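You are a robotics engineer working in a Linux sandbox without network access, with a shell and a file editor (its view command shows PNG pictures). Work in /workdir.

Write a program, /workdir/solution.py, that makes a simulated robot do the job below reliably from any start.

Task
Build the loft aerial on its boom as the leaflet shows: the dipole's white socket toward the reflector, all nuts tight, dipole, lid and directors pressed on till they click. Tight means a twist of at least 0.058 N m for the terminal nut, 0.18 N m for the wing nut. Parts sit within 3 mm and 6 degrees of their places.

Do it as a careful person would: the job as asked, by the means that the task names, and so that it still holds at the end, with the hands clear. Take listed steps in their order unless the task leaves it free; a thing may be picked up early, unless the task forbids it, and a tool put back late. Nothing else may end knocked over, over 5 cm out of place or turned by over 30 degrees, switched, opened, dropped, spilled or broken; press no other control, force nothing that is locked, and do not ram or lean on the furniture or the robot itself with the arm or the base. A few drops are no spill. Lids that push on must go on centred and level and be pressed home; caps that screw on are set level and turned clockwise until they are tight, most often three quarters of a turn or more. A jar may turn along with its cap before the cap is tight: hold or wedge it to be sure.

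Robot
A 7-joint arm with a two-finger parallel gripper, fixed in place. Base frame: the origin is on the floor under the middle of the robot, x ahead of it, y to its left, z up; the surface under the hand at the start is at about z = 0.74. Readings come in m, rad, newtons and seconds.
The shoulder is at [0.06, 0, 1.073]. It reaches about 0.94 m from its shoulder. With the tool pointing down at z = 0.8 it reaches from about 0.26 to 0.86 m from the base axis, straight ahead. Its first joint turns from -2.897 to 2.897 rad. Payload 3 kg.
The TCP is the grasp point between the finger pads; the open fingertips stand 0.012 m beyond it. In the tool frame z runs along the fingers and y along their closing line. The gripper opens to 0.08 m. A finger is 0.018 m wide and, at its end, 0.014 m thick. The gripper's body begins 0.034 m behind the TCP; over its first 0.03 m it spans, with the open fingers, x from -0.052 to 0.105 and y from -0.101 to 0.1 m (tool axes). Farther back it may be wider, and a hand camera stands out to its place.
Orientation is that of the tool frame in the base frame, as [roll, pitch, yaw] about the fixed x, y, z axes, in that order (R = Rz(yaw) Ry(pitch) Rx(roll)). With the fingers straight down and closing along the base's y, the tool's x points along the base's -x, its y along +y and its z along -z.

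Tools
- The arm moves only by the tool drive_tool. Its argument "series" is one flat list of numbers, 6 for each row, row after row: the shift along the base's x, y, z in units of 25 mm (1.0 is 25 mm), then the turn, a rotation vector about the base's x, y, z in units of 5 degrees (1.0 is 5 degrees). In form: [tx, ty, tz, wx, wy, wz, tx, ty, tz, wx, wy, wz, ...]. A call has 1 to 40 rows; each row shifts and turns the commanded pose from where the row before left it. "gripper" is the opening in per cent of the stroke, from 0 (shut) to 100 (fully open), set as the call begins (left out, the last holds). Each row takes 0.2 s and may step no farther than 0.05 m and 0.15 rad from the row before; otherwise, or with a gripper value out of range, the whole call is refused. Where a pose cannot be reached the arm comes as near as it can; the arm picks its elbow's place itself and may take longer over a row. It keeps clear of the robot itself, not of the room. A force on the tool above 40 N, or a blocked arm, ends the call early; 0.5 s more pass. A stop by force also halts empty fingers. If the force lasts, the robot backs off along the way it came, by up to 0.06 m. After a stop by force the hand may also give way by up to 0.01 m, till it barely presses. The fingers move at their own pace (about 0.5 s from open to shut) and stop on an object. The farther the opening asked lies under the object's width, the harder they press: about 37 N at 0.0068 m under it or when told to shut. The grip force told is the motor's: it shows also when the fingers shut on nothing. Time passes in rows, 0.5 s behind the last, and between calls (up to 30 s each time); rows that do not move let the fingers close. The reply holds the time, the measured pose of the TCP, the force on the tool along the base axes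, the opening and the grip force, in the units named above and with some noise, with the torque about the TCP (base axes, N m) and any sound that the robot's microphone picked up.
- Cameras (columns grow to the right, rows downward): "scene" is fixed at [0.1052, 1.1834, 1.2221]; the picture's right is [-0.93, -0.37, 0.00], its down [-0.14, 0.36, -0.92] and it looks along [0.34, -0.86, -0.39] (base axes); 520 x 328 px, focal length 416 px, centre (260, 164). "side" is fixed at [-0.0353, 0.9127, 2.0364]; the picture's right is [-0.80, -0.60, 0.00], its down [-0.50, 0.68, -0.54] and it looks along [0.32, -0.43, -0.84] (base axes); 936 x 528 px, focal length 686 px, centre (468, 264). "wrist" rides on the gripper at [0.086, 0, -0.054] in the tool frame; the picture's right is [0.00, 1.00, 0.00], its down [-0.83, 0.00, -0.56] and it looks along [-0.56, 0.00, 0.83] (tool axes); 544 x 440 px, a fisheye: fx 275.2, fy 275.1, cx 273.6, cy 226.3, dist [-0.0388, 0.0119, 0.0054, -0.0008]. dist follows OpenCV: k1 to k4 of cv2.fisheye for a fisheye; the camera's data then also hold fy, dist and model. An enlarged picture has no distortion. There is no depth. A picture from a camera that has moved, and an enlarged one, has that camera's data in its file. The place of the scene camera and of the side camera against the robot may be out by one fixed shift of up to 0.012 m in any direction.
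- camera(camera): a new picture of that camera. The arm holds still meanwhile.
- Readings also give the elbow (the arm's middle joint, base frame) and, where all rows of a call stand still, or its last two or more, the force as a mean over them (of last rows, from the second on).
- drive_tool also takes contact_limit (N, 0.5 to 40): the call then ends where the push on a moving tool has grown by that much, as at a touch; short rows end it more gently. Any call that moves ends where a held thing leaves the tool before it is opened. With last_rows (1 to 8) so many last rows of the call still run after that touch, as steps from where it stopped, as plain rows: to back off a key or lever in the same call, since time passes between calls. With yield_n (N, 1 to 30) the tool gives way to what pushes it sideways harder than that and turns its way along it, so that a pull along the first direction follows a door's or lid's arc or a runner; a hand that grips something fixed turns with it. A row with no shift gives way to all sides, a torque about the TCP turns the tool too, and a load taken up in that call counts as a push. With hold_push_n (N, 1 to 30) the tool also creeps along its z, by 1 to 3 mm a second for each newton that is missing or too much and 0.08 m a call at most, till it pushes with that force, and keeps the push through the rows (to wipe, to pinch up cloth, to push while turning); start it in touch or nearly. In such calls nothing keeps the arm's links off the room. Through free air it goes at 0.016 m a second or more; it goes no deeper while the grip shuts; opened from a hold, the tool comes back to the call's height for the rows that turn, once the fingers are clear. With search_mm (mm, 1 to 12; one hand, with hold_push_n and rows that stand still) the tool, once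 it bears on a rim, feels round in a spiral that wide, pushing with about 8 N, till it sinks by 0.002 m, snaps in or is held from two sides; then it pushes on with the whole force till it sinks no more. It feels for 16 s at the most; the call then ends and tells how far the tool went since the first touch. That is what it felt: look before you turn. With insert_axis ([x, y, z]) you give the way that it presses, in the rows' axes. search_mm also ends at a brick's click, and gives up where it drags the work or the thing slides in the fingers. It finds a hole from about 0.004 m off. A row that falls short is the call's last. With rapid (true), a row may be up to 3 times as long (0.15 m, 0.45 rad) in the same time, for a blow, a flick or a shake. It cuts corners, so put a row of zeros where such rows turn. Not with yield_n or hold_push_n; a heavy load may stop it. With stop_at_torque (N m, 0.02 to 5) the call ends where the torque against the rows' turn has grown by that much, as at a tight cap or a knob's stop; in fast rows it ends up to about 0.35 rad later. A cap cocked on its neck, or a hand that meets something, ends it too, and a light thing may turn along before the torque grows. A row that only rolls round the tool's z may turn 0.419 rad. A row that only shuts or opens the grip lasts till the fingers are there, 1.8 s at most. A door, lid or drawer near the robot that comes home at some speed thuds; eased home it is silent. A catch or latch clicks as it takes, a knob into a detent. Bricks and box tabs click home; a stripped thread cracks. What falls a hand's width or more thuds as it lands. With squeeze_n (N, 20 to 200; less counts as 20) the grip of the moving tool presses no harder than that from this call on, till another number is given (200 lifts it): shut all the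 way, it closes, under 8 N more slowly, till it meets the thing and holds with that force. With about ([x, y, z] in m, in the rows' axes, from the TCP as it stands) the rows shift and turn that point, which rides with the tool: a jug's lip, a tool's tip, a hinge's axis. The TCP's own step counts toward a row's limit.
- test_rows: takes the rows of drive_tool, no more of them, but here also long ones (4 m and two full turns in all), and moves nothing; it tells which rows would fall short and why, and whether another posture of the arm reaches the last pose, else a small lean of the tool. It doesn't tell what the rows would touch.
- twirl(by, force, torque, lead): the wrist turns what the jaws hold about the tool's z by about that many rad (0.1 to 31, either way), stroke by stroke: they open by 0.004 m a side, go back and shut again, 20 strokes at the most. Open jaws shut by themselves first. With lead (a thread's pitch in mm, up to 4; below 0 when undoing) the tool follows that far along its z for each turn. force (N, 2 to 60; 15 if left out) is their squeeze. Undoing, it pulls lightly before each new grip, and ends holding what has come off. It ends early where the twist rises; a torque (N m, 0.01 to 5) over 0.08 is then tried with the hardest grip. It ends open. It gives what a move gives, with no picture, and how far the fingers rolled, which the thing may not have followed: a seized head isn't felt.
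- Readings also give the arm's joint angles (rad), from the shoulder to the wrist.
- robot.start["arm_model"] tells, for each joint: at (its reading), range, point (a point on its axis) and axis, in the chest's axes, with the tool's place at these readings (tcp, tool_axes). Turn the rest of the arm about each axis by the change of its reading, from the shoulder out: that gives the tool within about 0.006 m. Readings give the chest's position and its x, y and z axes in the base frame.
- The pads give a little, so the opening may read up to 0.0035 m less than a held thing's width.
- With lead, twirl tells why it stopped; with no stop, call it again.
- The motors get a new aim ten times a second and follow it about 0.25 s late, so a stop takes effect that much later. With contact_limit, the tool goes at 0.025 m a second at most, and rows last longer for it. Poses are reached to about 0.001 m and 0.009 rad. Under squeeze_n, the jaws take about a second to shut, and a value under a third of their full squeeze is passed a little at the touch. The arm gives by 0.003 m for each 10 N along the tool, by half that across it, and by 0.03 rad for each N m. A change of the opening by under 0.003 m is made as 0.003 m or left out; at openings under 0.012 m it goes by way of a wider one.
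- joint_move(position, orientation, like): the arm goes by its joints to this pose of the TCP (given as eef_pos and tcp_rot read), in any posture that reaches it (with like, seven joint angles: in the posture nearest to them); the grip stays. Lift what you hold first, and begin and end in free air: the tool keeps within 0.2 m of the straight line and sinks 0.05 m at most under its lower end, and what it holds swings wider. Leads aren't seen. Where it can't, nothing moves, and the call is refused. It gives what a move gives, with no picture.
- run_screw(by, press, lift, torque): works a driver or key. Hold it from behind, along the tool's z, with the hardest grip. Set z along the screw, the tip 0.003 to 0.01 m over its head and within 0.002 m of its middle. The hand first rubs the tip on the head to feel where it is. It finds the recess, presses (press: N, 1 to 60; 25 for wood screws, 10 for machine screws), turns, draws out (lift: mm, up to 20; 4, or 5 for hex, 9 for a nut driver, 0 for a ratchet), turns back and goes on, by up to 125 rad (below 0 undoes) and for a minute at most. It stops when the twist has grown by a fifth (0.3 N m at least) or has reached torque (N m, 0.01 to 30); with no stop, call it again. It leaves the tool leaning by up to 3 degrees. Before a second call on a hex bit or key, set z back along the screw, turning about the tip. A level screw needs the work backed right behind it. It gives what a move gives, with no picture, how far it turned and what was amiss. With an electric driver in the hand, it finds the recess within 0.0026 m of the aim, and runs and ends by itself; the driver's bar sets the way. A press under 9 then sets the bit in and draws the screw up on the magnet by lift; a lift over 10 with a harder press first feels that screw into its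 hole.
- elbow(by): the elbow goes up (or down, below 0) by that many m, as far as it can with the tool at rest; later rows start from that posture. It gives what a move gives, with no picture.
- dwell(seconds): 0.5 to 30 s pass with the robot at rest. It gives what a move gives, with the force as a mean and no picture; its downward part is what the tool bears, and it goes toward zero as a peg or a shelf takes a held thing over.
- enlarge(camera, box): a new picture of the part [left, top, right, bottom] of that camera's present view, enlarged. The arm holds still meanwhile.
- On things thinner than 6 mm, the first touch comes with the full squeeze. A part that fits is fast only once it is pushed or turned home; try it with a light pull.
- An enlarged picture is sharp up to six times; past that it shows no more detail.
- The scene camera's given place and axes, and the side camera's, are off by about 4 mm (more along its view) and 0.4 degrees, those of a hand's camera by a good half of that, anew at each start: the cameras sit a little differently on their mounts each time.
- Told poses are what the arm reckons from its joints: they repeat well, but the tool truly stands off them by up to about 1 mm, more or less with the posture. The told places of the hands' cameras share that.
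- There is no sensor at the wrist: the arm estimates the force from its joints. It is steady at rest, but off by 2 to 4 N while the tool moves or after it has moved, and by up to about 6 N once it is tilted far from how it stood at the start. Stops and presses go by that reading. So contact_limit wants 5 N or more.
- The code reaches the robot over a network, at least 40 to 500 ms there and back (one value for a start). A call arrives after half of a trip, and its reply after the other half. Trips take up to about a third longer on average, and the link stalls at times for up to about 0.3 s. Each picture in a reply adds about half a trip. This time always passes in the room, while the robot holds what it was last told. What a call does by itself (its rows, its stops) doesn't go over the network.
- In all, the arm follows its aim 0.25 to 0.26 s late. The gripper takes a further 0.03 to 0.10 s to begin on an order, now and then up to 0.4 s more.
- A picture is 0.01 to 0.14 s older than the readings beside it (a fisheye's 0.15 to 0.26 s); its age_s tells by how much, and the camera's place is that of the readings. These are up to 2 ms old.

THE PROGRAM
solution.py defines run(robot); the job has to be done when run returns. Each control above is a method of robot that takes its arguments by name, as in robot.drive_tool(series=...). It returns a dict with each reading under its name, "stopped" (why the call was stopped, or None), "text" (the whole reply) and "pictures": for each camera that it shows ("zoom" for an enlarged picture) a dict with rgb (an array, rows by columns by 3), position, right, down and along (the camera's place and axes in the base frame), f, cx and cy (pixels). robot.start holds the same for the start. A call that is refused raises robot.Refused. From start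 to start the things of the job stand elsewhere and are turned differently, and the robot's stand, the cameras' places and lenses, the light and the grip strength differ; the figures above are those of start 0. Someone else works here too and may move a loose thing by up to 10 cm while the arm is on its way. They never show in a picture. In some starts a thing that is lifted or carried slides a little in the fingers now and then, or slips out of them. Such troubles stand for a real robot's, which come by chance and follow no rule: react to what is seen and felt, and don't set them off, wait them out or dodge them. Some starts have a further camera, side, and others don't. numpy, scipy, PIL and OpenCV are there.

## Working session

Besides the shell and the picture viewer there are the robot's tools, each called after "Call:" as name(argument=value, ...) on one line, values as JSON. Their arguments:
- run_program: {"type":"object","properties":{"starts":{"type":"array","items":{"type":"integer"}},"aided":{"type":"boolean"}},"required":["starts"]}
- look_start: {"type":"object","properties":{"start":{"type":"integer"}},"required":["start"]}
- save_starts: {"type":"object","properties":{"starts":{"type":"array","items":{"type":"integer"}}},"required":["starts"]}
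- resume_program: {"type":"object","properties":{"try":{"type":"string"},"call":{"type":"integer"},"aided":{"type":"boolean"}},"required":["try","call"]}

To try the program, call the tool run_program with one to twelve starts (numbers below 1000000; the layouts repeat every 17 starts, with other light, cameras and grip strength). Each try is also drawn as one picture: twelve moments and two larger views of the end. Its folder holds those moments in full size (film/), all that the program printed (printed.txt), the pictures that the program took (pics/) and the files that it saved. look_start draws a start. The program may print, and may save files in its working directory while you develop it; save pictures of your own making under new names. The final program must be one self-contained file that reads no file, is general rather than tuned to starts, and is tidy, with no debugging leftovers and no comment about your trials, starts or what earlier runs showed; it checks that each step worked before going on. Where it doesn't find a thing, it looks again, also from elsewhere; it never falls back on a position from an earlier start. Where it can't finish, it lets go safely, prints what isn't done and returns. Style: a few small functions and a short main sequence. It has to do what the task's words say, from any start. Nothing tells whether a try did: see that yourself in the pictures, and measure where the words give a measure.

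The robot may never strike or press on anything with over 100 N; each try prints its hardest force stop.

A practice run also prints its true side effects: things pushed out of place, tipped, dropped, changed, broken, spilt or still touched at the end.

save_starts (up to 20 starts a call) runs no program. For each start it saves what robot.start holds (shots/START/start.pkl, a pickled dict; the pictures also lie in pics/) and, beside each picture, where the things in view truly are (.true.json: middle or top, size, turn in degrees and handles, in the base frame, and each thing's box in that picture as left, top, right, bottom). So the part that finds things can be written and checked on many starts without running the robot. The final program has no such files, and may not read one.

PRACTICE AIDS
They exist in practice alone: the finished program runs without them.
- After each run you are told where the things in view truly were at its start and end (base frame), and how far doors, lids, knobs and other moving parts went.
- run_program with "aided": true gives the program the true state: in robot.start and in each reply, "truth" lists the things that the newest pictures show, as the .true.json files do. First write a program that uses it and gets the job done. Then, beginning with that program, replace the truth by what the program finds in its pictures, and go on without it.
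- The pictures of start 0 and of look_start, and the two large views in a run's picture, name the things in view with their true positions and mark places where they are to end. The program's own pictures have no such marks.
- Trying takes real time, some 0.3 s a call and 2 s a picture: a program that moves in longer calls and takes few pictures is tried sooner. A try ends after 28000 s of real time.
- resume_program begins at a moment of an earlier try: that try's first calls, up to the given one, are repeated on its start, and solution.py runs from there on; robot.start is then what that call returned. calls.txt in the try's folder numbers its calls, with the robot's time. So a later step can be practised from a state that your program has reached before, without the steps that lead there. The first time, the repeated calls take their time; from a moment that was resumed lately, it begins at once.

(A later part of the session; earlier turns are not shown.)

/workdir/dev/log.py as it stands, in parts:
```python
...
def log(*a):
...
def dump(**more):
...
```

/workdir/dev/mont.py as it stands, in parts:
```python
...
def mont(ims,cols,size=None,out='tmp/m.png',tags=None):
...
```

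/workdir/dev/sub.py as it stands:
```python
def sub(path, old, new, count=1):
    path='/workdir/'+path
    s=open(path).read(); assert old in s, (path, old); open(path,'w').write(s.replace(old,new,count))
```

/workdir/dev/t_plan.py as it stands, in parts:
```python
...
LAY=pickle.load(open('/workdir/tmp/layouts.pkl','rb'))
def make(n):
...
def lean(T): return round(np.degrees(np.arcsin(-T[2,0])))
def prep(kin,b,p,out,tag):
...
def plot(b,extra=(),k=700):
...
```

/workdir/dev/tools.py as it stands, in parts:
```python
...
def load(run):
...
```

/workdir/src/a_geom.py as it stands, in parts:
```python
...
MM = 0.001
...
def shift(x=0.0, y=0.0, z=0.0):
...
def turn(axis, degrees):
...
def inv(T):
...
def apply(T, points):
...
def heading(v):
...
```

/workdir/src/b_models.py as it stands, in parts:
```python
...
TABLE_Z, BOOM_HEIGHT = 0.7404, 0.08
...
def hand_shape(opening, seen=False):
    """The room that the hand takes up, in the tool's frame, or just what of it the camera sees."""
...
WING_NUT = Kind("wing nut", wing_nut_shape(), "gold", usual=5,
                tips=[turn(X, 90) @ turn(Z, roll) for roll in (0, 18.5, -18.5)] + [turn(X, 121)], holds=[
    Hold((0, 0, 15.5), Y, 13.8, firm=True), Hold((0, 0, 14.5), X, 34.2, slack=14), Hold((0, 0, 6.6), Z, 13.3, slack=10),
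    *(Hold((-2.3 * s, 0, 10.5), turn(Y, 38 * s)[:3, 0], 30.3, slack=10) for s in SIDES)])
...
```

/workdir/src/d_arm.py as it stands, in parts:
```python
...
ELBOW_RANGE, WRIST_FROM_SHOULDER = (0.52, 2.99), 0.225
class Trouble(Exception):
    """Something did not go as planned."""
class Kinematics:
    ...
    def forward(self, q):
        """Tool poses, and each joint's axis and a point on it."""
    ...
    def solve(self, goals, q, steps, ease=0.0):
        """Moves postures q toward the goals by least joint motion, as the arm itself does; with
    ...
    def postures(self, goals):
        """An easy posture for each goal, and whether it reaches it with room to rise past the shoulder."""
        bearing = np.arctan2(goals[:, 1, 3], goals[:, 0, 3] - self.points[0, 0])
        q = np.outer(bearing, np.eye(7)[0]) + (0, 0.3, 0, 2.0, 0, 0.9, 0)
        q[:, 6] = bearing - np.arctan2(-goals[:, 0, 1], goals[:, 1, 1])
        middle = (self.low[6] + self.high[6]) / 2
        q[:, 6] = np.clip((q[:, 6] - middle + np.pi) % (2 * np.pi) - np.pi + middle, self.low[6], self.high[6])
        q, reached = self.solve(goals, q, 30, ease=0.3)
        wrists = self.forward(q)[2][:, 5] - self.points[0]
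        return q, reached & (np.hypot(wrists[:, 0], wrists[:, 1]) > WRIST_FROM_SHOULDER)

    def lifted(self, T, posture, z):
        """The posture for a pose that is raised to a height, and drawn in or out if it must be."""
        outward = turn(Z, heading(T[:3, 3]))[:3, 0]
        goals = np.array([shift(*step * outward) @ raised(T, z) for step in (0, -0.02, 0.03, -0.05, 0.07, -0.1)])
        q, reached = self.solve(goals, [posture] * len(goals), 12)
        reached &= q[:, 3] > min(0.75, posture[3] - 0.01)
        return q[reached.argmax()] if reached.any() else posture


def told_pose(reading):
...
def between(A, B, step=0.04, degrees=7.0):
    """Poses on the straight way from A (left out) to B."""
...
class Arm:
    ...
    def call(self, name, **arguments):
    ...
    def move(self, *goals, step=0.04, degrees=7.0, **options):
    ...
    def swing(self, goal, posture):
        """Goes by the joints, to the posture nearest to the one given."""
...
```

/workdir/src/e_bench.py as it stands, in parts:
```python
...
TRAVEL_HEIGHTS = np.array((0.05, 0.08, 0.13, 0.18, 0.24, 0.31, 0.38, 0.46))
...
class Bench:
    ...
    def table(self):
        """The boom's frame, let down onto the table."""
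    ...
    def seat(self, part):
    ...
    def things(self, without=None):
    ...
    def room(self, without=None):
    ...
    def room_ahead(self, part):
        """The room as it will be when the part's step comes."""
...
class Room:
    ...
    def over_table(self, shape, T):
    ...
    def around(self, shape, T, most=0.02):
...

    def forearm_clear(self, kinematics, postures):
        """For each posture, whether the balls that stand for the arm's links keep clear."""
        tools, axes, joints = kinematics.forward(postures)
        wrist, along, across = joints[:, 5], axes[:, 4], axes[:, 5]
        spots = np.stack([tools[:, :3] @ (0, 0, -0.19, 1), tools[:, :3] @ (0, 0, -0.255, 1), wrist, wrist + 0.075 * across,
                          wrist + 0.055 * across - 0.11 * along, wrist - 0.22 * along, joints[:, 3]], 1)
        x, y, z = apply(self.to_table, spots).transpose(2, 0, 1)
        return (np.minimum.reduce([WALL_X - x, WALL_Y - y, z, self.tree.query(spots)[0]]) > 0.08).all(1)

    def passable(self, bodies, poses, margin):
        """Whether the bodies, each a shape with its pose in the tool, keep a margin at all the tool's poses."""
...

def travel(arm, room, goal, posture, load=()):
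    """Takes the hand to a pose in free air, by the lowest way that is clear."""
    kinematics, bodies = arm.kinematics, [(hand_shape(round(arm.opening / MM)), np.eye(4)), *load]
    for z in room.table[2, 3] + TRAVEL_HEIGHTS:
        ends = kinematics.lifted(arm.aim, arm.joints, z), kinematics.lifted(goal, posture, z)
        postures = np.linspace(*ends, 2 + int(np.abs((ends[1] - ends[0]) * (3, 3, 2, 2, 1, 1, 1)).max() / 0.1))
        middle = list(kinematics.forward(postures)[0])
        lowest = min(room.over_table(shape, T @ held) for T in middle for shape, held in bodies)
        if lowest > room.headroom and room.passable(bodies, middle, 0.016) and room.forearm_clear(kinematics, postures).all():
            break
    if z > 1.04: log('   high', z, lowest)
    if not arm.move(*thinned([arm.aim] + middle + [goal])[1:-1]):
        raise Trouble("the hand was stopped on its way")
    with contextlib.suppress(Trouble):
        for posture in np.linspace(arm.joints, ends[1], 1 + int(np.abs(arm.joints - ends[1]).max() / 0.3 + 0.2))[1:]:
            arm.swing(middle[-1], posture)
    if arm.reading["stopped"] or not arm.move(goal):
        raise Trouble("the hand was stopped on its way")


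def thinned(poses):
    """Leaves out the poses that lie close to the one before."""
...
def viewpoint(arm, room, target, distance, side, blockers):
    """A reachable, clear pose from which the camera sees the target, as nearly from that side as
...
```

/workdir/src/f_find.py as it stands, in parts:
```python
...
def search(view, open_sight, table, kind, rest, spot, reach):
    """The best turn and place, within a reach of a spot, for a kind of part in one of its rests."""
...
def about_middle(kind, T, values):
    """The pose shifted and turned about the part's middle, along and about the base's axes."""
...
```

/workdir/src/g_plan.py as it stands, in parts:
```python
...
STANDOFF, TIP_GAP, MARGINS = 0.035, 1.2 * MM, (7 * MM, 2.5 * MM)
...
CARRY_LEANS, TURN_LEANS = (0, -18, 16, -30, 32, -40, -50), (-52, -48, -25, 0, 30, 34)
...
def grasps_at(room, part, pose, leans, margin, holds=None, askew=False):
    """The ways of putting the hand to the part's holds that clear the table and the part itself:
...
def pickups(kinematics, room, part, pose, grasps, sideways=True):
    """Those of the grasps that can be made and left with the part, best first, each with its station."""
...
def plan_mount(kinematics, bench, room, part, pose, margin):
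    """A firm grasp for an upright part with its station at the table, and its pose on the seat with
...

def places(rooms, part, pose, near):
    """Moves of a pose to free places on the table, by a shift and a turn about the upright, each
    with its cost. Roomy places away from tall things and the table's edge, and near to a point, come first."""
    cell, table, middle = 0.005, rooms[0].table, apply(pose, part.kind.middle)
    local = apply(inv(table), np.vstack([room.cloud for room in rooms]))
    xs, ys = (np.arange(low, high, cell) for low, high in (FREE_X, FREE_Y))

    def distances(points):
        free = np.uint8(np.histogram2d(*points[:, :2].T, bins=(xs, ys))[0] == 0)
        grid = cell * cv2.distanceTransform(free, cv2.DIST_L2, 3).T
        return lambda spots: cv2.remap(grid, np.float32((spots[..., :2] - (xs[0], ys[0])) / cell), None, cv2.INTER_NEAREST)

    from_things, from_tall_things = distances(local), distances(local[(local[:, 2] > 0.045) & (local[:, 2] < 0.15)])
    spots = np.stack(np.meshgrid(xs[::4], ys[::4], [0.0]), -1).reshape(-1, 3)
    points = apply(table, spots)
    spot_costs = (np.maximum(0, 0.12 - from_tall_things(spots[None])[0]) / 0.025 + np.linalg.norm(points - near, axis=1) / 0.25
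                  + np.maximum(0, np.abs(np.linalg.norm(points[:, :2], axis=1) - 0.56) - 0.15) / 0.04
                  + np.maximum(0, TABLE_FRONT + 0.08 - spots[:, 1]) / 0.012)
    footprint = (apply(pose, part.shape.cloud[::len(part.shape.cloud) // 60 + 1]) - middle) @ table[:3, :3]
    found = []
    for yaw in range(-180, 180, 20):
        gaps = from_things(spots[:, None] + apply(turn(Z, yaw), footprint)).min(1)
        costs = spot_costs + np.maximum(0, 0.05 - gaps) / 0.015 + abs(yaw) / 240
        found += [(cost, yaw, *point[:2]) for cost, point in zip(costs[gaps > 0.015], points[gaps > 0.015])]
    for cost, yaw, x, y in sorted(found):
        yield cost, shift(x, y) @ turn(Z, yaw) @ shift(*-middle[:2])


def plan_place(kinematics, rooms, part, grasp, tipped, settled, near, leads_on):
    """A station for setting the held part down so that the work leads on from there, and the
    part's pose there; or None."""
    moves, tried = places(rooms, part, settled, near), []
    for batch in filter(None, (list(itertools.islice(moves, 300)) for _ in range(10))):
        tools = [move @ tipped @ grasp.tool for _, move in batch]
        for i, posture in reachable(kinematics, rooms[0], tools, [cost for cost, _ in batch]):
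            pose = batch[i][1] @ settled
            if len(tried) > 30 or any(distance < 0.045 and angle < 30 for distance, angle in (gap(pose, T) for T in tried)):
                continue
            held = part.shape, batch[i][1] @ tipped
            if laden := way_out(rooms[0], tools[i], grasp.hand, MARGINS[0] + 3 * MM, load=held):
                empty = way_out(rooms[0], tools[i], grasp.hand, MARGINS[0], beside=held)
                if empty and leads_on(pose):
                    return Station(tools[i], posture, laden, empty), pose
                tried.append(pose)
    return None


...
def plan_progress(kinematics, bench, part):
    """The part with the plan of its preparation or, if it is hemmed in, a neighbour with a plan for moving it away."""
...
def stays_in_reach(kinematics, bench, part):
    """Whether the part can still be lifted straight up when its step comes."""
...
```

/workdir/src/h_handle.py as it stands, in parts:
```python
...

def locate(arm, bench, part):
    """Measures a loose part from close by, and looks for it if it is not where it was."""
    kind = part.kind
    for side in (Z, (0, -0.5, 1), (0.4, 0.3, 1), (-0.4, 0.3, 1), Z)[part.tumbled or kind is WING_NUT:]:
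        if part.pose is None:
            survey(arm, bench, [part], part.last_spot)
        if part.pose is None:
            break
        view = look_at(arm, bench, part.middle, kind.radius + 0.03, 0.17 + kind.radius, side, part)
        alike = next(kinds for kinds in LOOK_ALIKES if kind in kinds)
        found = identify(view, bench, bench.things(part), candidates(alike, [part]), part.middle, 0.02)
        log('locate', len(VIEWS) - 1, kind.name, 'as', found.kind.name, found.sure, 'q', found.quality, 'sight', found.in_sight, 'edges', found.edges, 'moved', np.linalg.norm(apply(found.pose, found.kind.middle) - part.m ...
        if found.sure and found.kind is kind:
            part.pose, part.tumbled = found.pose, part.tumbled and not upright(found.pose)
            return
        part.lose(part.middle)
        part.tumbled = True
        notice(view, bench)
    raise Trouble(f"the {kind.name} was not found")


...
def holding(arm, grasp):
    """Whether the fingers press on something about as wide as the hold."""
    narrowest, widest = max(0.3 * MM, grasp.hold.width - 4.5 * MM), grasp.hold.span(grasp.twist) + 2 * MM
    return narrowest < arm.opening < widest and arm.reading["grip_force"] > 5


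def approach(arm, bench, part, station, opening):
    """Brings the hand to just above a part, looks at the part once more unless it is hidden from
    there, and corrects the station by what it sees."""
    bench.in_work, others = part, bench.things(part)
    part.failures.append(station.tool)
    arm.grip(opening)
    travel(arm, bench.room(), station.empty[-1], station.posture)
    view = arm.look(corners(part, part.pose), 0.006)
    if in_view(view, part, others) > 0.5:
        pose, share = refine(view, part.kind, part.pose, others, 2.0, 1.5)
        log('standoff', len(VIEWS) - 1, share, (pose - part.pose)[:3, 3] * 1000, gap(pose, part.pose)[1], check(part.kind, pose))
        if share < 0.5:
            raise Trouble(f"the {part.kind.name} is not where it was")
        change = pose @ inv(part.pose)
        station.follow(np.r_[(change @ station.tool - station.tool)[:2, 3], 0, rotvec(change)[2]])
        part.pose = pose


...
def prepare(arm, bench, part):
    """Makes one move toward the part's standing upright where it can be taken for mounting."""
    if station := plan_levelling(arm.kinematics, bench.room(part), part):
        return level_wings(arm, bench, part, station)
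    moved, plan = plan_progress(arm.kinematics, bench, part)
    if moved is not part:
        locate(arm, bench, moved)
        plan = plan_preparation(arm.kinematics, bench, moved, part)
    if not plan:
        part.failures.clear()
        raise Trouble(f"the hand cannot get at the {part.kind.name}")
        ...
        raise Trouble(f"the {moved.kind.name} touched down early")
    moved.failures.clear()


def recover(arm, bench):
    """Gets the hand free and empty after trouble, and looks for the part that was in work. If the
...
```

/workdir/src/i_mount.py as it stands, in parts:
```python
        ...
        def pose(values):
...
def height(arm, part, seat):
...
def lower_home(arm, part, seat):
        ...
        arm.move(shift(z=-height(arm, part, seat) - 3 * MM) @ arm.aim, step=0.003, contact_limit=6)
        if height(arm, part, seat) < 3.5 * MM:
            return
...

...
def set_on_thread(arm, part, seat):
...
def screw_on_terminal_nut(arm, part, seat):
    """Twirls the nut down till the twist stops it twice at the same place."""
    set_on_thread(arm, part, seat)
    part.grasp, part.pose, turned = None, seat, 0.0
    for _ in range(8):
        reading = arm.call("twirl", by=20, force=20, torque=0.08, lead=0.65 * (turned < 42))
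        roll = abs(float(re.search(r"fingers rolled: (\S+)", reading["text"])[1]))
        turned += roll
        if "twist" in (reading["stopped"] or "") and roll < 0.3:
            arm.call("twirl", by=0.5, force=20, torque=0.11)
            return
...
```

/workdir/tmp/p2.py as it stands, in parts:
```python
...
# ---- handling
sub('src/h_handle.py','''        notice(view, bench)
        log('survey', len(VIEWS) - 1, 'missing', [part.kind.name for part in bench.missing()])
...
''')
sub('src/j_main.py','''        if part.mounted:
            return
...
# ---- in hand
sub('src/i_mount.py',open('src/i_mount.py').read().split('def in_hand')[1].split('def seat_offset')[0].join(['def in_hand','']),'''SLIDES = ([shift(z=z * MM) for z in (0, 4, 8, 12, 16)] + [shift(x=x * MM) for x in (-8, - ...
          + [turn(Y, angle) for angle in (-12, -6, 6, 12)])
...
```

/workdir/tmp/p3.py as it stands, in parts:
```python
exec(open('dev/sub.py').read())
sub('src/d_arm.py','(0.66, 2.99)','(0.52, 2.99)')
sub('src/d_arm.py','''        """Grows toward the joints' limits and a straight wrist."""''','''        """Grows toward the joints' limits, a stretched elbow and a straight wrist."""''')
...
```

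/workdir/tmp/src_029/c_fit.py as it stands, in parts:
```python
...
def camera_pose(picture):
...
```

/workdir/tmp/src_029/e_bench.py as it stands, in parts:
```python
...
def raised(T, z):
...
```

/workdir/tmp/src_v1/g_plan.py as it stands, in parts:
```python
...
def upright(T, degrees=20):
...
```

```bash
cd /workdir; cp -r src tmp/src_033; cat > dev/t_travel.py <<'E'
exec(open('/workdir/dev/t_plan.py').read().split("if __name__")[0])
import collections
WHY=collections.Counter(); BAD=[]
class Sim:
    def __init__(s,kin,start):
        s.kinematics=kin; s.joints=np.array(start['joint angles']); s.aim=told_pose(start); s.opening=0.08
        s.mount=inv(s.aim)@camera_pose(start['pictures']['wrist'])
    def go(s,b,room,goal,posture,tag,load=()):
        kin=s.kinematics; bodies=[(hand_shape(round(s.opening/MM)),np.eye(4)),*load]
        try:
            middle,end=route(s,room,goal,posture,bodies); WHY['ok']+=1; WHY['z%.2f'%(middle[len(middle)//2][2,3]-0.74)]+=0
        except Trouble:
            WHY['none '+tag]+=1; end=posture; why=[]
            for z in room.table[2,3]+TRAVEL_HEIGHTS:
                ends=kin.lifted(s.aim,s.joints,z),kin.lifted(goal,posture,z)
                P=np.linspace(*ends,30); M=list(kin.forward(P)[0])
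                cl=[min(room.around(sh,T@h) for sh,h in bodies) for T in M]
                why.append('%d/%d c%d@%d f%d'%(M[0][2,3]*100-74,M[-1][2,3]*100-74,min(cl)*1000,np.argmin(cl),(~room.forearm_clear(kin,P)).sum()))
            BAD.append((tag,apply(inv(b.table),s.aim[:3,3]).round(2),apply(inv(b.table),goal[:3,3]).round(2),s.joints.round(1),posture.round(1),why))
        q,ok=kin.solve(goal[None],[end],15); s.joints=q[0] if ok[0] else posture; s.aim=goal
        if not ok[0]: WHY['descent fails '+tag]+=1
    def look(s,b,p):
        side=(0,-0.5,1) if p.kind is WING_NUT else Z; room=b.room()
        s.go(b,room,*viewpoint(s,room,p.middle,0.17+p.kind.radius,b.table[:3,:3]@side,b.things(p)),'look')
    def take(s,b,p,g,src):
        s.opening=g.opening; s.go(b,b.room(),src.empty[-1],src.posture,'approach'); s.opening=g.hold.width; s.aim=src.laden[-1]
def prep2(a,b,p):
    a.look(b,p); o,r=plan_progress(a.kinematics,b,p)
    if not r: WHY['noplan']+=1; return False
    g,s,d,T=r; a.take(b,o,g,s); a.go(b,b.room(o),d.laden[-1],d.posture,'carry',[(o.shape,inv(g.tool))]); a.opening=g.opening; a.aim=d.empty[-1]; o.pose=T; WHY['moves']+=1; return True
def sim2(n):
    b,kin=make(n%17); a=Sim(kin,LAY[n%17]['start'])
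    if n>=17: disturb(b,np.random.default_rng(n))
    for k,p in enumerate(b.parts):
        for o in b.parts[k+1:]:
            for _ in range(2):
                if k in (0,2,7) and not stays_in_reach(kin,b,o): prep2(a,b,o); WHY['early']+=1
        for _ in range(7):
            m=next(filter(None,(plan_mount(kin,b,b.room(p),p,p.pose,mg) for mg in MARGINS)),None)
            if m or not prep2(a,b,p): break
        if m:
            a.look(b,p); g,s,seat,q=m; a.take(b,p,g,s); room=b.room(p)
            clear=next(z for z in np.arange(0.01,0.08,0.002) if room.around(p.shape,shift(z=z)@seat)>0.006)
            a.go(b,room,shift(z=clear+0.01)@seat@g.tool,q,'mount',[(p.shape,inv(g.tool))]); a.aim=shift(z=0.045)@seat@g.tool; a.opening=g.hold.width+0.008
        else: WHY['NOMOUNT %d %s'%(n,p.kind.name)]+=1
        p.pose=b.seat(p); p.mounted=True
def disturb(b,rng):
    for p in rng.choice(b.parts,4,replace=False):
        for _ in range(50):
            a=rng.uniform(0,2*np.pi); d=rng.uniform(0.03,0.1); T=about_middle(p.kind,p.pose,np.r_[d*np.cos(a),d*np.sin(a),0,0,0,rng.normal(0,0.3)])
            q=apply(inv(b.table)@T,p.shape.corners)
            if b.room(p).around(p.shape,T)>0.008 and q[:,1].min()>-0.21 and q[:,1].max()<0.3 and np.linalg.norm(T[:2,3])<max(0.9,np.linalg.norm(p.pose[:2,3])): p.pose=T; break
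if __name__=='__main__':
    t=time.time()
    for n in eval(sys.argv[1]):
        k=len(BAD); sim2(n)
        for x in BAD[k:][:int(sys.argv[2]) if len(sys.argv)>2 else 0]: print(n,*x[:5],'\n     ',' | '.join(x[5]))
    print({k:v for k,v in WHY.items() if v},round(time.time()-t))
E
python3 - <<'E'
exec(open('/workdir/dev/sub.py').read())
sub('/workdir/src/e_bench.py', '''def travel(arm, room, goal, posture, load=()):
    """Takes the hand to a pose in free air, by the lowest way that is clear."""
    kinematics, bodies = arm.kinematics, [(hand_shape(round(arm.opening / MM)), np.eye(4)), *load]
    for z in room.table[2, 3] + TRAVEL_HEIGHTS:
        ends = kinematics.lifted(arm.aim, arm.joints, z), kinematics.lifted(goal, posture, z)
        postures = np.linspace(*ends, 2 + int(np.abs((ends[1] - ends[0]) * (3, 3, 2, 2, 1, 1, 1)).max() / 0.1))
        middle = list(kinematics.forward(postures)[0])
        lowest = min(room.over_table(shape, T @ held) for T in middle for shape, held in bodies)
        if lowest > room.headroom and room.passable(bodies, middle, 0.016) and room.forearm_clear(kinematics, postures).all():
            break
    if z > 1.04: log('   high', z, lowest)
    if not arm.move(*thinned([arm.aim] + middle + [goal])[1:-1]):
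        raise Trouble("the hand was stopped on its way")
    with contextlib.suppress(Trouble):
        for posture in np.linspace(arm.joints, ends[1], 1 + int(np.abs(arm.joints - ends[1]).max() / 0.3 + 0.2))[1:]:
            arm.swing(middle[-1], posture)
''', '''def route(arm, room, goal, posture, bodies):
    """The poses along the lowest clear way from above the hand to above a goal, and the posture there."""
    kinematics = arm.kinematics
    for z in room.table[2, 3] + TRAVEL_HEIGHTS:
        ends = kinematics.lifted(arm.aim, arm.joints, z), kinematics.lifted(goal, posture, z)
        postures = np.linspace(*ends, 2 + int(np.abs((ends[1] - ends[0]) * (3, 3, 2, 2, 1, 1, 1)).max() / 0.1))
        middle = list(kinematics.forward(postures)[0])
        lowest = min(room.over_table(shape, T @ held) for T in middle for shape, held in bodies)
        if lowest > room.headroom and room.passable(bodies, middle, 0.016) and room.forearm_clear(kinematics, postures).all():
            return middle, ends[1]
    raise Trouble("there is no clear way for the hand")


def travel(arm, room, goal, posture, load=()):
    """Takes the hand to a pose in free air."""
    middle, end = route(arm, room, goal, posture, [(hand_shape(round(arm.opening / MM)), np.eye(4)), *load])
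    if not arm.move(*thinned([arm.aim] + middle + [goal])[1:-1]):
        raise Trouble("the hand was stopped on its way")
    with contextlib.suppress(Trouble):
        for posture in np.linspace(arm.joints, end, 1 + int(np.abs(arm.joints - end).max() / 0.3 + 0.2))[1:]:
            arm.swing(middle[-1], posture)
''')
E
(python3 dev/t_travel.py "range(0,17,2)" 2 > tmp/a.txt &  python3 dev/t_travel.py "range(1,17,2)" 2 > tmp/b.txt; wait); cut -c1-220 tmp/a.txt tmp/b.txt | head -50
```

```text
Traceback (most recent call last):
  File "<stdin>", line 2, in <module>
  File "<string>", line 3, in sub
FileNotFoundError: [Errno 2] No such file or directory: '/workdir//workdir/src/e_bench.py'
Traceback (most recent call last):
  File "/workdir/dev/t_travel.py", line 56, in <module>
    k=len(BAD); sim2(n)
                ~~~~^^^
  File "/workdir/dev/t_travel.py", line 32, in sim2
    b,kin=make(n%17); a=Sim(kin,LAY[n%17]['start'])
                        ~~~^^^^^^^^^^^^^^^^^^^^^^^^
  File "/workdir/dev/t_travel.py", line 7, in __init__
    s.mount=inv(s.aim)@camera_pose(start['pictures']['wrist'])
                                   ~~~~~^^^^^^^^^^^^
KeyError: 'pictures'
Traceback (most recent call last):
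  File "/workdir/dev/t_travel.py", line 56, in <module>
    k=len(BAD); sim2(n)
                ~~~~^^^
  File "/workdir/dev/t_travel.py", line 32, in sim2
    b,kin=make(n%17); a=Sim(kin,LAY[n%17]['start'])
                        ~~~^^^^^^^^^^^^^^^^^^^^^^^^
  File "/workdir/dev/t_travel.py", line 7, in __init__
    s.mount=inv(s.aim)@camera_pose(start['pictures']['wrist'])
                                   ~~~~~^^^^^^^^^^^^
KeyError: 'pictures'
```

```bash
cd /workdir; cat dev/sub.py; sed -i "s|s.mount=inv(s.aim)@camera_pose(start\['pictures'\]\['wrist'\])|s.mount=pickle.load(open('/workdir/runs/033_start215/state_s0.pkl','rb'))['told_mount']|" dev/t_travel.py
python3 - <<'E'
exec(open('/workdir/dev/sub.py').read())
sub('src/e_bench.py', '''def travel(arm, room, goal, posture, load=()):
    """Takes the hand to a pose in free air, by the lowest way that is clear."""
    kinematics, bodies = arm.kinematics, [(hand_shape(round(arm.opening / MM)), np.eye(4)), *load]
    for z in room.table[2, 3] + TRAVEL_HEIGHTS:
        ends = kinematics.lifted(arm.aim, arm.joints, z), kinematics.lifted(goal, posture, z)
        postures = np.linspace(*ends, 2 + int(np.abs((ends[1] - ends[0]) * (3, 3, 2, 2, 1, 1, 1)).max() / 0.1))
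        middle = list(kinematics.forward(postures)[0])
        lowest = min(room.over_table(shape, T @ held) for T in middle for shape, held in bodies)
        if lowest > room.headroom and room.passable(bodies, middle, 0.016) and room.forearm_clear(kinematics, postures).all():
            break
    if z > 1.04: log('   high', z, lowest)
    if not arm.move(*thinned([arm.aim] + middle + [goal])[1:-1]):
        raise Trouble("the hand was stopped on its way")
    with contextlib.suppress(Trouble):
        for posture in np.linspace(arm.joints, ends[1], 1 + int(np.abs(arm.joints - ends[1]).max() / 0.3 + 0.2))[1:]:
            arm.swing(middle[-1], posture)
''', '''def route(arm, room, goal, posture, bodies):
    """The poses along the lowest clear way from above the hand to above a goal, and the posture there."""
    kinematics = arm.kinematics
    for z in room.table[2, 3] + TRAVEL_HEIGHTS:
        ends = kinematics.lifted(arm.aim, arm.joints, z), kinematics.lifted(goal, posture, z)
        postures = np.linspace(*ends, 2 + int(np.abs((ends[1] - ends[0]) * (3, 3, 2, 2, 1, 1, 1)).max() / 0.1))
        middle = list(kinematics.forward(postures)[0])
        lowest = min(room.over_table(shape, T @ held) for T in middle for shape, held in bodies)
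        if lowest > room.headroom and room.passable(bodies, middle, 0.016) and room.forearm_clear(kinematics, postures).all():
            return middle, ends[1]
    raise Trouble("there is no clear way for the hand")


def travel(arm, room, goal, posture, load=()):
    """Takes the hand to a pose in free air."""
    middle, end = route(arm, room, goal, posture, [(hand_shape(round(arm.opening / MM)), np.eye(4)), *load])
    if not arm.move(*thinned([arm.aim] + middle + [goal])[1:-1]):
        raise Trouble("the hand was stopped on its way")
    with contextlib.suppress(Trouble):
        for posture in np.linspace(arm.joints, end, 1 + int(np.abs(arm.joints - end).max() / 0.3 + 0.2))[1:]:
            arm.swing(middle[-1], posture)
''')
E
export OMP_NUM_THREADS=1 OPENBLAS_NUM_THREADS=1; (python3 dev/t_travel.py "range(0,17,2)" 1 > tmp/a.txt &  python3 dev/t_travel.py "range(1,17,2)" 1 > tmp/b.txt; wait); cut -c1-220 tmp/a.txt tmp/b.txt | head -50
```

```text
def sub(path, old, new, count=1):
    path='/workdir/'+path
    s=open(path).read(); assert old in s, (path, old); open(path,'w').write(s.replace(old,new,count))
0 carry [ 0.47 -0.03  0.05] [0.72 0.14 0.05] [-0.   0.2 -0.   2.8  1.2  0.3  0.6] [-0.4  0.7 -0.   1.9 -0.1  0.9 -0.3] 
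      5/5 c6@8 f0 | 8/8 c-3@2 f0 | 13/13 c11@29 f0 | 18/18 c11@29 f0 | 24/24 c11@29 f0 | 31/31 c11@29 f0 | 38/38 c11@29 f0 | 46/46 c11@29 f0
2 look [ 0.7  -0.01  0.06] [-0.23 -0.    0.25] [-0.   0.6  0.2  2.   1.3  0.5  0.9] [ 1.6  0.8 -0.1  1.2  0.7  1.1  1.5] 
      6/25 c10@0 f0 | 8/25 c10@0 f0 | 13/25 c10@0 f0 | 18/25 c10@0 f0 | 24/25 c10@0 f0 | 31/31 c10@0 f0 | 38/38 c10@0 f0 | 46/46 c10@0 f0
4 approach [ 0.65 -0.06  0.1 ] [ 0.7  -0.08  0.05] [ 0.4  0.4 -0.1  2.2 -0.6  0.7 -0.9] [-0.   0.8  0.3  1.8 -0.4  1.2 -3.1] 
      10/5 c14@29 f0 | 10/8 c14@29 f0 | 13/13 c14@29 f0 | 18/18 c14@29 f0 | 24/24 c14@29 f0 | 31/31 c14@29 f0 | 38/38 c14@29 f0 | 46/46 c14@29 f0
8 look [ 0.62 -0.03  0.05] [0.56 0.01 0.17] [ 0.1  0.7  0.1  1.9  0.5  1.  -2.5] [ 0.5  0.4 -0.   1.9 -0.3  1.1 -0.7] 
      5/16 c19@0 f1 | 8/16 c20@0 f1 | 13/16 c20@0 f1 | 18/18 c20@0 f1 | 24/24 c20@0 f1 | 31/31 c20@0 f1 | 38/38 c20@0 f1 | 46/46 c20@0 f1
12 carry [ 0.06 -0.15  0.06] [ 0.68 -0.05  0.06] [ 0.7  0.2  0.5  2.6 -0.6  0.6 -3.3] [ 0.4  0.8 -0.4  1.9 -0.   0.4  1.3] 
      5/5 c-14@17 f0 | 8/8 c-14@12 f0 | 13/13 c4@11 f0 | 5/18 c-14@15 f0 | 5/24 c-14@11 f0 | 5/31 c-7@7 f0 | 5/38 c-3@6 f0 | 5/46 c0@6 f0
14 approach [ 0.31 -0.11  0.1 ] [ 0.24 -0.15  0.05] [0.8 0.2 0.  2.5 0.6 0.7 0.7] [ 2.4  0.8 -0.8  2.7  0.5  0.   1.4] 
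      10/5 c-3@26 f0 | 10/8 c5@8 f0 | 13/13 c10@21 f0 | 18/18 c13@20 f0 | 24/1 c-6@27 f0 | 31/1 c-6@24 f0 | 38/1 c-4@25 f0 | 46/1 c-6@24 f0
16 look [0.66 0.2  0.05] [0.62 0.24 0.17] [-0.5  0.8  0.1  1.6  0.2  1.3 -2.7] [-0.2  0.6 -0.   1.6 -0.2  1.3 -0.4] 
      5/16 c18@0 f1 | 8/16 c20@0 f1 | 13/16 c20@0 f1 | 18/18 c20@0 f1 | 24/24 c20@0 f1 | 31/31 c20@0 f1 | 38/38 c20@0 f1 | 46/46 c20@0 f1
{'ok': 801, 'moves': 145, 'early': 31, 'none carry': 2, 'none look': 6, 'none approach': 4, 'descent fails approach': 2} 144
1 approach [ 0.67 -0.06  0.15] [ 0.72 -0.09  0.06] [ 0.3  0.3 -0.1  2.1 -0.6  0.8 -1. ] [ 0.1  0.6  0.   2.1 -0.   0.4 -2.2] 
      14/5 c14@29 f0 | 14/8 c14@29 f0 | 14/13 c14@29 f0 | 18/18 c14@29 f0 | 24/24 c14@29 f0 | 31/31 c14@29 f0 | 38/38 c14@29 f0 | 46/46 c14@29 f0
3 look [0.63 0.06 0.05] [0.57 0.1  0.11] [ 0.   0.7  0.1  1.8  0.6  0.9 -2.3] [ 0.5  0.6 -0.1  1.8 -0.5  0.9 -1. ] 
      5/10 c16@7 f1 | 8/10 c20@0 f1 | 13/13 c20@0 f1 | 18/18 c20@0 f1 | 24/24 c20@0 f1 | 31/31 c20@0 f1 | 38/38 c20@0 f1 | 46/46 c20@0 f1
5 carry [0.62 0.19 0.05] [0.72 0.03 0.05] [ 0.4  1.1  0.1  1.1 -0.1  0.9 -2.6] [ 0.2  0.8  0.   1.7 -0.1  0.6 -2.5] 
      5/5 c11@29 f0 | 8/8 c11@29 f0 | 13/13 c11@29 f0 | 18/18 c11@29 f0 | 24/24 c11@29 f0 | 31/31 c11@29 f0 | 38/38 c11@29 f0 | 46/46 c11@29 f0
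9 approach [ 0.72 -0.19  0.11] [ 0.72 -0.14  0.06] [-1.   0.2  0.   2.5  1.1  0.4  1.2] [-1.3  0.6  0.4  2.3 -0.5  0.4 -3. ] 
      10/6 c10@13 f0 | 10/8 c12@13 f0 | 13/13 c15@25 f0 | 18/18 c15@25 f0 | 24/24 c14@25 f0 | 31/31 c13@23 f0 | 38/38 c13@25 f0 | 46/46 c14@25 f0
13 look [ 0.67 -0.06  0.05] [ 0.6  -0.05  0.19] [-0.7  0.8  0.2  1.7  0.8  0.6 -2. ] [-0.2  0.4 -0.1  1.9 -0.6  0.7 -1.6] 
      5/18 c13@0 f1 | 8/18 c13@0 f1 | 13/18 c13@0 f1 | 18/18 c13@0 f1 | 24/24 c13@0 f1 | 31/31 c13@0 f1 | 38/38 c13@0 f1 | 46/46 c13@0 f1
{'ok': 718, 'moves': 130, 'early': 31, 'none approach': 2, 'none mount': 1, 'none carry': 2, 'descent fails approach': 3, 'none look': 3} 140
```

```bash
cd /workdir; python3 - <<'E'
exec(open('/workdir/dev/sub.py').read())
sub('src/d_arm.py', '''        return q, reached & (np.hypot(wrists[:, 0], wrists[:, 1]) > WRIST_FROM_SHOULDER)

    def lifted(self, T, posture, z):
        """The posture for a pose that is raised to a height, and drawn in or out if it must be."""
        outward = turn(Z, heading(T[:3, 3]))[:3, 0]
        goals = np.array([shift(*step * outward) @ raised(T, z) for step in (0, -0.02, 0.03, -0.05, 0.07, -0.1)])
        q, reached = self.solve(goals, [posture] * len(goals), 12)
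        reached &= q[:, 3] > min(0.75, posture[3] - 0.01)
        return q[reached.argmax()] if reached.any() else posture
''', '''        return q, reached & (np.hypot(wrists[:, 0], wrists[:, 1]) > WRIST_FROM_SHOULDER) & (np.abs(q[:, 4]) < 1.7)

    def lifts(self, T, posture, heights):
        """The postures for a pose as it is raised to each of the heights, or as near as it gets. It
        is drawn in or out if it must be."""
        outward, least_bend = turn(Z, heading(T[:3, 3]))[:3, 0], min(0.75, posture[3] - 0.01)
        for z in heights:
            goals = np.array([shift(*step * outward) @ raised(T, z) for step in (0, -0.02, 0.03, -0.05, 0.07, -0.1)])
            q, reached = self.solve(goals, [posture] * len(goals), 12)
            reached &= q[:, 3] > least_bend
            posture = q[reached.argmax()] if reached.any() else posture
            yield posture
''')
sub('src/e_bench.py', '''    kinematics = arm.kinematics
    for z in room.table[2, 3] + TRAVEL_HEIGHTS:
        ends = kinematics.lifted(arm.aim, arm.joints, z), kinematics.lifted(goal, posture, z)
        postures = np.linspace(*ends, 2 + int(np.abs((ends[1] - ends[0]) * (3, 3, 2, 2, 1, 1, 1)).max() / 0.1))
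        middle = list(kinematics.forward(postures)[0])
        lowest = min(room.over_table(shape, T @ held) for T in middle for shape, held in bodies)
        if lowest > room.headroom and room.passable(bodies, middle, 0.016) and room.forearm_clear(kinematics, postures).all():
            return middle, ends[1]
    raise Trouble("there is no clear way for the hand")
''', '''    kinematics, heights = arm.kinematics, room.table[2, 3] + TRAVEL_HEIGHTS
    for margin in (0.016, 0.009, 0.002):
        for first, last in zip(kinematics.lifts(arm.aim, arm.joints, heights), kinematics.lifts(goal, posture, heights)):
            postures = np.linspace(first, last, 2 + int(np.abs((last - first) * (3, 3, 2, 2, 1, 1, 1)).max() / 0.1))
            middle = list(kinematics.forward(postures)[0])
            lowest = min(room.over_table(shape, T @ held) for T in middle for shape, held in bodies)
            slants = [T for low, high in ((arm.aim, middle[0]), (goal, middle[-1]))
                      if np.linalg.norm((high - low)[:2, 3]) > 0.01 for T in between(low, high, 0.012)]
            if (lowest > room.headroom and room.forearm_clear(kinematics, postures, margin).all()
                    and room.passable(bodies, middle, margin) and room.passable(bodies, slants, 0.002)):
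                if margin < 0.016: log('   narrow', margin, middle[-1][2, 3])
                return middle, last
    raise Trouble("there is no clear way for the hand")
''')
sub('src/e_bench.py', '''    def forearm_clear(self, kinematics, postures):''', '''    def forearm_clear(self, kinematics, postures, margin=0.016):''')
sub('src/e_bench.py', '''self.tree.query(spots)[0]]) > 0.08).all(1)''', '''self.tree.query(spots)[0]]) > 0.064 + margin).all(1)''')
sub('dev/t_travel.py', '''            for z in room.table[2,3]+TRAVEL_HEIGHTS:
                ends=kin.lifted(s.aim,s.joints,z),kin.lifted(goal,posture,z)
''', '''            H=room.table[2,3]+TRAVEL_HEIGHTS
            for ends in zip(kin.lifts(s.aim,s.joints,H),kin.lifts(goal,posture,H)):
''')
sub('dev/t_travel.py', '''    print({k:v''', '''    print(collections.Counter(a[1] for a in LOGGED if a[0]=='   narrow'))
    print({k:v''')
E
grep -n "lifted" src/*.py; export OMP_NUM_THREADS=1 OPENBLAS_NUM_THREADS=1; (python3 dev/t_travel.py "range(0,17,2)" 2 > tmp/a.txt &  python3 dev/t_travel.py "range(1,17,2)" 2 > tmp/b.txt; wait); cut -c1-220 tmp/a.txt tmp/b.txt | head -50
```

```text
src/g_plan.py:250:    """Whether the part can still be lifted straight up when its step comes."""
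Counter({0.009: 7, 0.002: 4})
{'ok': 810, 'moves': 144, 'early': 34, 'descent fails approach': 2, 'noplan': 3, 'NOMOUNT 16 terminal nut': 1} 156
1 carry [ 0.64 -0.    0.06] [ 0.68 -0.01  0.05] [ 1.2  1.3 -1.1  1.5  0.7  1.4  2. ] [-0.1  0.7  0.3  2.   1.7  0.6  0.5] 
      6/5 c-12@4 f6 | 8/8 c-4@5 f7 | 13/13 c20@0 f11 | 18/18 c19@14 f14 | 24/24 c8@14 f16 | 31/31 c-9@14 f19 | 38/38 c-32@14 f20 | 46/46 c-63@14 f22
Counter({0.009: 6})
{'ok': 737, 'moves': 134, 'early': 32, 'none carry': 1, 'descent fails approach': 2} 147
```

```bash
cd /workdir; export OMP_NUM_THREADS=1 OPENBLAS_NUM_THREADS=1; python3 dev/t_plan.py "[16]" v | fold -w 220; sed 's/& (np.abs(q\[:, 4\]) < 1.7)//' -i src/d_arm.py;  python3 dev/t_plan.py "[16]" v | fold -w 220
```

```text
16 False 18 8 early:mat3(-18>-18 h0 tw34) !!other:early:yel10(16>16 h2) early:lid6(0>0 h2) early:blu13(-18>-18 h13 side29) win1(30>-51 h1) !!early:FAIL terminal nut [ 0.312 -0.054] up=False ter4(32>32 h6 side30) ter4(-52
>34 h6) !!FAIL terminal nut [ 0.312 -0.054] up=False !!NOMOUNT terminal nut red8(34>-52 h2) yel9(0>0 h5) yel9(34>-52 h2) yel10(34>-52 h2) blu11(34>-52 h2) blu12(-30>-30 h11) blu12(34>-52 h2) blu13(34>-52 h2)
16 True 17 8 early:mat3(-18>-18 h0 tw34) early:lid6(0>0 h2) early:blu13(-18>-18 h13 side29) win1(30>-51 h1) ter4(32>32 h6 side30) ter4(30>-48 h6) ter5(-30>-30 h7) ter5(34>-48 h6) red8(34>-52 h2) yel9(0>0 h5) yel9(34>-52 
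h2) yel10(16>16 h2) yel10(34>-52 h2) blu11(34>-52 h2) blu12(-30>-30 h11) blu12(34>-52 h2) blu13(-52>34 h2)
```

```bash
cd /workdir; cat > tmp/t3.py <<'E'
exec(open('/workdir/dev/t_plan.py').read().split("if __name__")[0])
b,kin=make(16)
for p in b.parts[:5]: p.pose=b.seat(p); p.mounted=True
p=b.parts[5]; room=b.room(p)
print(p.middle)
for askew in (False,True):
  for mg in MARGINS:
    G=grasps_at(room,p,p.pose,CARRY_LEANS,mg,askew=askew)
    n=0
    for g,s in pickups(kin,room,p,p.pose,G):
        L=list(kin.lifts(s.empty[-1],s.posture,room.table[2,3]+TRAVEL_HEIGHTS)); P=kin.forward(np.array(L))[0][:,:3,3]
        print(askew,mg,p.kind.holds.index(g.hold),lean(s.tool),round(g.twist),s.posture.round(1),(P[:,2]-0.74).round(2),np.linalg.norm(P[:,:2]-s.empty[-1][:2,3],axis=1).round(2)); n+=1
        if n>2: break
E
python3 tmp/t3.py
```

```text
[0.3679 0.1617 0.747 ]
False 0.007 7 -30 0 [ 0.4  0.3  0.1  2.7 -2.4  0.4 -0.2] [0.05 0.08 0.13 0.18 0.24 0.31 0.38 0.46] [0.   0.   0.   0.03 0.07 0.03 0.   0.  ]
False 0.007 7 -40 0 [ 0.6  0.3 -0.   2.7 -2.4  0.6 -0.1] [0.05 0.08 0.13 0.18 0.24 0.31 0.38 0.46] [0.   0.   0.   0.03 0.07 0.07 0.   0.  ]
False 0.007 7 -50 0 [ 0.8  0.4 -0.1  2.8 -2.3  0.8  0. ] [0.05 0.08 0.13 0.18 0.24 0.31 0.38 0.46] [0.   0.   0.03 0.03 0.07 0.07 0.03 0.  ]
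False 0.0025 7 -30 0 [ 0.4  0.3  0.1  2.7 -2.4  0.4 -0.2] [0.05 0.08 0.13 0.18 0.24 0.31 0.38 0.46] [0.   0.   0.   0.03 0.07 0.03 0.   0.  ]
False 0.0025 7 -40 0 [ 0.6  0.3 -0.   2.7 -2.4  0.6 -0.1] [0.05 0.08 0.13 0.18 0.24 0.31 0.38 0.46] [0.   0.   0.   0.03 0.07 0.07 0.   0.  ]
False 0.0025 7 -50 0 [ 0.8  0.4 -0.1  2.8 -2.3  0.8  0. ] [0.05 0.08 0.13 0.18 0.24 0.31 0.38 0.46] [0.   0.   0.03 0.03 0.07 0.07 0.03 0.  ]
True 0.007 7 -30 -9 [ 0.5  0.3 -0.   2.7 -2.2  0.4 -0.2] [0.05 0.08 0.13 0.18 0.24 0.31 0.38 0.46] [0.   0.   0.   0.03 0.03 0.   0.   0.  ]
True 0.007 7 -40 -9 [ 0.7  0.3 -0.1  2.7 -2.2  0.6 -0.1] [0.05 0.08 0.13 0.18 0.24 0.31 0.38 0.46] [0.   0.   0.   0.03 0.03 0.03 0.   0.  ]
True 0.007 7 -40 6 [ 0.6  0.3 -0.   2.7 -2.5  0.6 -0.1] [0.05 0.08 0.13 0.18 0.24 0.31 0.38 0.46] [0.   0.   0.   0.03 0.07 0.07 0.03 0.  ]
True 0.0025 7 -30 -9 [ 0.5  0.3 -0.   2.7 -2.2  0.4 -0.2] [0.05 0.08 0.13 0.18 0.24 0.31 0.38 0.46] [0.   0.   0.   0.03 0.03 0.   0.   0.  ]
True 0.0025 7 -40 -9 [ 0.7  0.3 -0.1  2.7 -2.2  0.6 -0.1] [0.05 0.08 0.13 0.18 0.24 0.31 0.38 0.46] [0.   0.   0.   0.03 0.03 0.03 0.   0.  ]
True 0.0025 7 -40 6 [ 0.6  0.3 -0.   2.7 -2.5  0.6 -0.1] [0.05 0.08 0.13 0.18 0.24 0.31 0.38 0.46] [0.   0.   0.   0.03 0.07 0.07 0.03 0.  ]
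```

```bash
cd /workdir; python3 - <<'E'
exec(open('/workdir/dev/sub.py').read())
sub('src/d_arm.py', '''        wrists = self.forward(q)[2][:, 5] - self.points[0]
        return q, reached & (np.hypot(wrists[:, 0], wrists[:, 1]) > WRIST_FROM_SHOULDER) 
''', '''        wrists = self.forward(q)[2][:, 5] - self.points[0]
        reached &= np.hypot(wrists[:, 0], wrists[:, 1]) > WRIST_FROM_SHOULDER
        return q, reached & (self.solve(shift(z=0.1) @ goals, q, 10)[1] | (goals[:, 2, 3] > TABLE_Z + 0.15))
''')
sub('src/g_plan.py', '''    """Whether the part can still be lifted straight up when its step comes."""
    ahead = bench.room_ahead(part)
    return any(pickups(kinematics, ahead, part, part.pose, grasps_at(ahead, part, part.pose, CARRY_LEANS, MARGINS[0]), False))''',
'''    """Whether the part can still be lifted straight up when its step comes: by an upright hand, if
    it has to be turned anyway."""
    ahead, leans = bench.room_ahead(part), CARRY_LEANS if upright(part.pose) else [0]
    return any(pickups(kinematics, ahead, part, part.pose, grasps_at(ahead, part, part.pose, leans, MARGINS[0]), False))''')
E
export OMP_NUM_THREADS=1 OPENBLAS_NUM_THREADS=1; (python3 dev/t_travel.py "range(0,17,2)" 2 > tmp/a.txt &  python3 dev/t_travel.py "range(1,17,2)" 2 > tmp/b.txt; wait); cut -c1-220 tmp/a.txt tmp/b.txt | head -50
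```

```text
0 carry [0.65 0.15 0.05] [0.68 0.18 0.05] [ 0.8  1.2 -1.1  1.8  0.7  1.2  1.9] [-1.1  1.   0.4  2.1 -1.  -0.5 -3.3] 
      5/5 c-19@11 f19 | 8/8 c-22@11 f14 | 13/13 c-27@11 f9 | 18/18 c-46@12 f4 | 24/24 c-62@12 f8 | 31/24 c-86@13 f11 | 38/24 c-112@13 f20 | 46/24 c-145@13 f22
Counter({0.009: 6, 0.002: 2})
{'ok': 815, 'moves': 146, 'early': 45, 'none carry': 1, 'descent fails approach': 2} 137
Counter({0.009: 4, 0.002: 1})
{'ok': 747, 'moves': 137, 'early': 47, 'descent fails approach': 2} 159
```

```bash
cd /workdir; python3 - <<'E'
exec(open('/workdir/dev/sub.py').read())
sub('src/i_mount.py', 'if height(arm, part, seat) < 3.5 * MM:', 'if height(arm, part, seat) < 5.5 * MM:')
sub('src/h_handle.py', 'grasp.hold.width - 4.5 * MM', 'grasp.hold.width - 5.5 * MM')
sub('src/h_handle.py', 'if share < 0.5:\n            raise Trouble(f"the {part.kind.name} is not where', 'if share < 0.42:\n            raise Trouble(f"the {part.kind.name} is not where')
sub('src/i_mount.py', '''    """Twirls the nut down till the twist stops it twice at the same place."""
    set_on_thread(arm, part, seat)
    part.grasp, part.pose, turned = None, seat, 0.0
    for _ in range(8):
        reading = arm.call("twirl", by=20, force=20, torque=0.08, lead=0.65 * (turned < 42))
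        roll = abs(float(re.search(r"fingers rolled: (\\S+)", reading["text"])[1]))
        turned += roll
        if "twist" in (reading["stopped"] or "") and roll < 0.3:
''', '''    """Twirls the nut down till the twist stops it twice at the same place or, with the fingers
    slipping at the end of its thread, three times running."""
    set_on_thread(arm, part, seat)
    part.grasp, part.pose, turned, stops = None, seat, 0.0, 0
    for _ in range(9):
        reading = arm.call("twirl", by=20, force=20, torque=0.08, lead=0.65 * (turned < 42))
        roll = abs(float(re.search(r"fingers rolled: (\\S+)", reading["text"])[1]))
        turned, stops = turned + roll, (stops + 1) * ("twist" in (reading["stopped"] or ""))
        if (stops and roll < 0.3) or (stops > 2 and turned > 42):
''')
sub('src/g_plan.py', 'def places(rooms, part, pose, near):', 'def places(rooms, part, pose, near, slop):')
sub('src/g_plan.py', '''    with its cost. Roomy places away from tall things and the table's edge, and near to a point, come first."""''',
 '''    with its cost. Roomy places away from tall things and the table's edge, and near to a point, come
    first. The part may land off its place by a slop."""''')
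sub('src/g_plan.py', 'apply(turn(Z, yaw), footprint)).min(1)', 'apply(turn(Z, yaw), footprint)).min(1) - slop')
sub('src/g_plan.py', 'moves, tried = places(rooms, part, settled, near), []', 'moves, tried = places(rooms, part, settled, near, part.kind.radius * abs(np.sin(np.radians(grasp.twist)))), []')
sub('src/h_handle.py', '''    moved.failures.clear()
''', '''    moved.failures.clear()
    if moved is not part:
        locate(arm, bench, moved)
''')
sub('src/j_main.py', '''    locate(arm, bench, part)
    if not stays_in_reach(arm.kinematics, bench, part):
        prepare(arm, bench, part)
''', '''    locate(arm, bench, part)
    if not stays_in_reach(arm.kinematics, bench, part):
        prepare(arm, bench, part)
        locate(arm, bench, part)
''')
E
cat >> dev/t_travel.py <<'E'
E
cat > dev/t_dist.py <<'E'
# how often a part that is moved just before its pick-up is left without a plan
exec(open('/workdir/dev/t_plan.py').read().split("if __name__")[0])
import collections
N=collections.Counter(); FAILS=[]
def moved(b,p,rng):
    for _ in range(100):
        a=rng.uniform(0,2*np.pi); d=rng.uniform(0.04,0.1); T=about_middle(p.kind,p.pose,np.r_[d*np.cos(a),d*np.sin(a),0,0,0,rng.normal(0,0.5)])
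        q=apply(inv(b.table)@T,p.shape.corners)
        if b.room(p).around(p.shape,T)>0.01 and q[:,1].min()>-0.21 and q[:,1].max()<0.3 and np.linalg.norm(T[:2,3])<max(0.86,np.linalg.norm(p.pose[:2,3])): return T
    return p.pose
def finish(kin,b,p,out):
    for _ in range(7):
        if any(plan_mount(kin,b,b.room(p),p,p.pose,mg) for mg in MARGINS): return True
        if not prep(kin,b,p,out,''): return False
    return False
def trial(kin,b,p,rng,n):
    keep=[o.pose for o in b.parts]; p.pose=moved(b,p,rng); start=[(o.pose,o.mounted) for o in b.parts]; where=apply(inv(b.table),p.middle)[:2].round(3); up=upright(p.pose)
    ok=finish(kin,b,p,[]); N[p.kind.name.split()[-1],ok]+=1
    if not ok: print(n,b.parts.index(p),p.kind.name,where,'up',up,'r',np.linalg.norm(start[b.parts.index(p)][0][:2,3]).round(2),flush=True); FAILS.append((n,b.parts.index(p),start))
    for o,T in zip(b.parts,keep): o.pose=T
for n in eval(sys.argv[1]):
    b,kin=make(n%17); rng=np.random.default_rng(n)
    for k,p in enumerate(b.parts):
        for o in b.parts[k+1:]:
            for _ in range(2):
                if k in (0,2,7) and not stays_in_reach(kin,b,o): prep(kin,b,o,[],'')
        trial(kin,b,p,rng,n)
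        was=p.pose; finish(kin,b,p,[])
        if p.pose is not was: trial(kin,b,p,rng,n)
        p.pose=b.seat(p); p.mounted=True
print(sorted(N.items()))
pickle.dump(FAILS,open(sys.argv[2],'wb'))
E
export OMP_NUM_THREADS=1 OPENBLAS_NUM_THREADS=1; (timeout 560 python3 dev/t_dist.py "range(0,17,2)" tmp/f0.pkl > tmp/a.txt &  timeout 560 python3 dev/t_dist.py "range(1,17,2)" tmp/f1.pkl > tmp/b.txt; wait); cut -c1-420 tmp/a.txt tmp/b.txt | head -50
```

```text
4 6 lid [ 0.177 -0.061] up True r 0.54
6 6 lid [ 0.138 -0.049] up True r 0.54
8 13 blue director [ 0.304 -0.07 ] up False r 0.5
12 3 matching board [0.174 0.035] up True r 0.55
14 6 lid [ 0.191 -0.049] up True r 0.54
[(('board', False), 1), (('board', True), 10), (('dipole', True), 9), (('director', False), 1), (('director', True), 110), (('lid', False), 3), (('lid', True), 9), (('nut', True), 49), (('reflector', True), 12)]
5 2 dipole [-0.109  0.101] up True r 0.79
5 6 lid [ 0.19  -0.067] up True r 0.52
7 5 terminal nut [0.192 0.045] up False r 0.59
[(('board', True), 9), (('dipole', False), 1), (('dipole', True), 8), (('director', True), 97), (('lid', False), 1), (('lid', True), 9), (('nut', False), 1), (('nut', True), 46), (('reflector', True), 12)]
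```

```bash
cd /workdir; cat > tmp/t4.py <<'E'
exec(open('/workdir/dev/t_plan.py').read().split("if __name__")[0]); exec("def plot"+open('/workdir/dev/t_plan.py').read().split("def plot")[1])
F=pickle.load(open('tmp/f0.pkl','rb'))+pickle.load(open('tmp/f1.pkl','rb')); ims=[]
for n,k,st in F:
    b,kin=make(n%17)
    for o,(T,m) in zip(b.parts,st): o.pose,o.mounted=T,m
    p=b.parts[k]; im=plot(b,[(p.shape,p.pose)],1000); c=apply(inv(b.table),p.middle); x,y=int((c[0]+.5)*1000),int((.5-c[1])*1000)
    ims.append(im[max(0,y-170):y+170,max(0,x-170):x+170])
mont(ims,4,300,tags=[f'{n} {k}' for n,k,_ in F])
E
python3 tmp/t4.py
```

```text
(no output)
```

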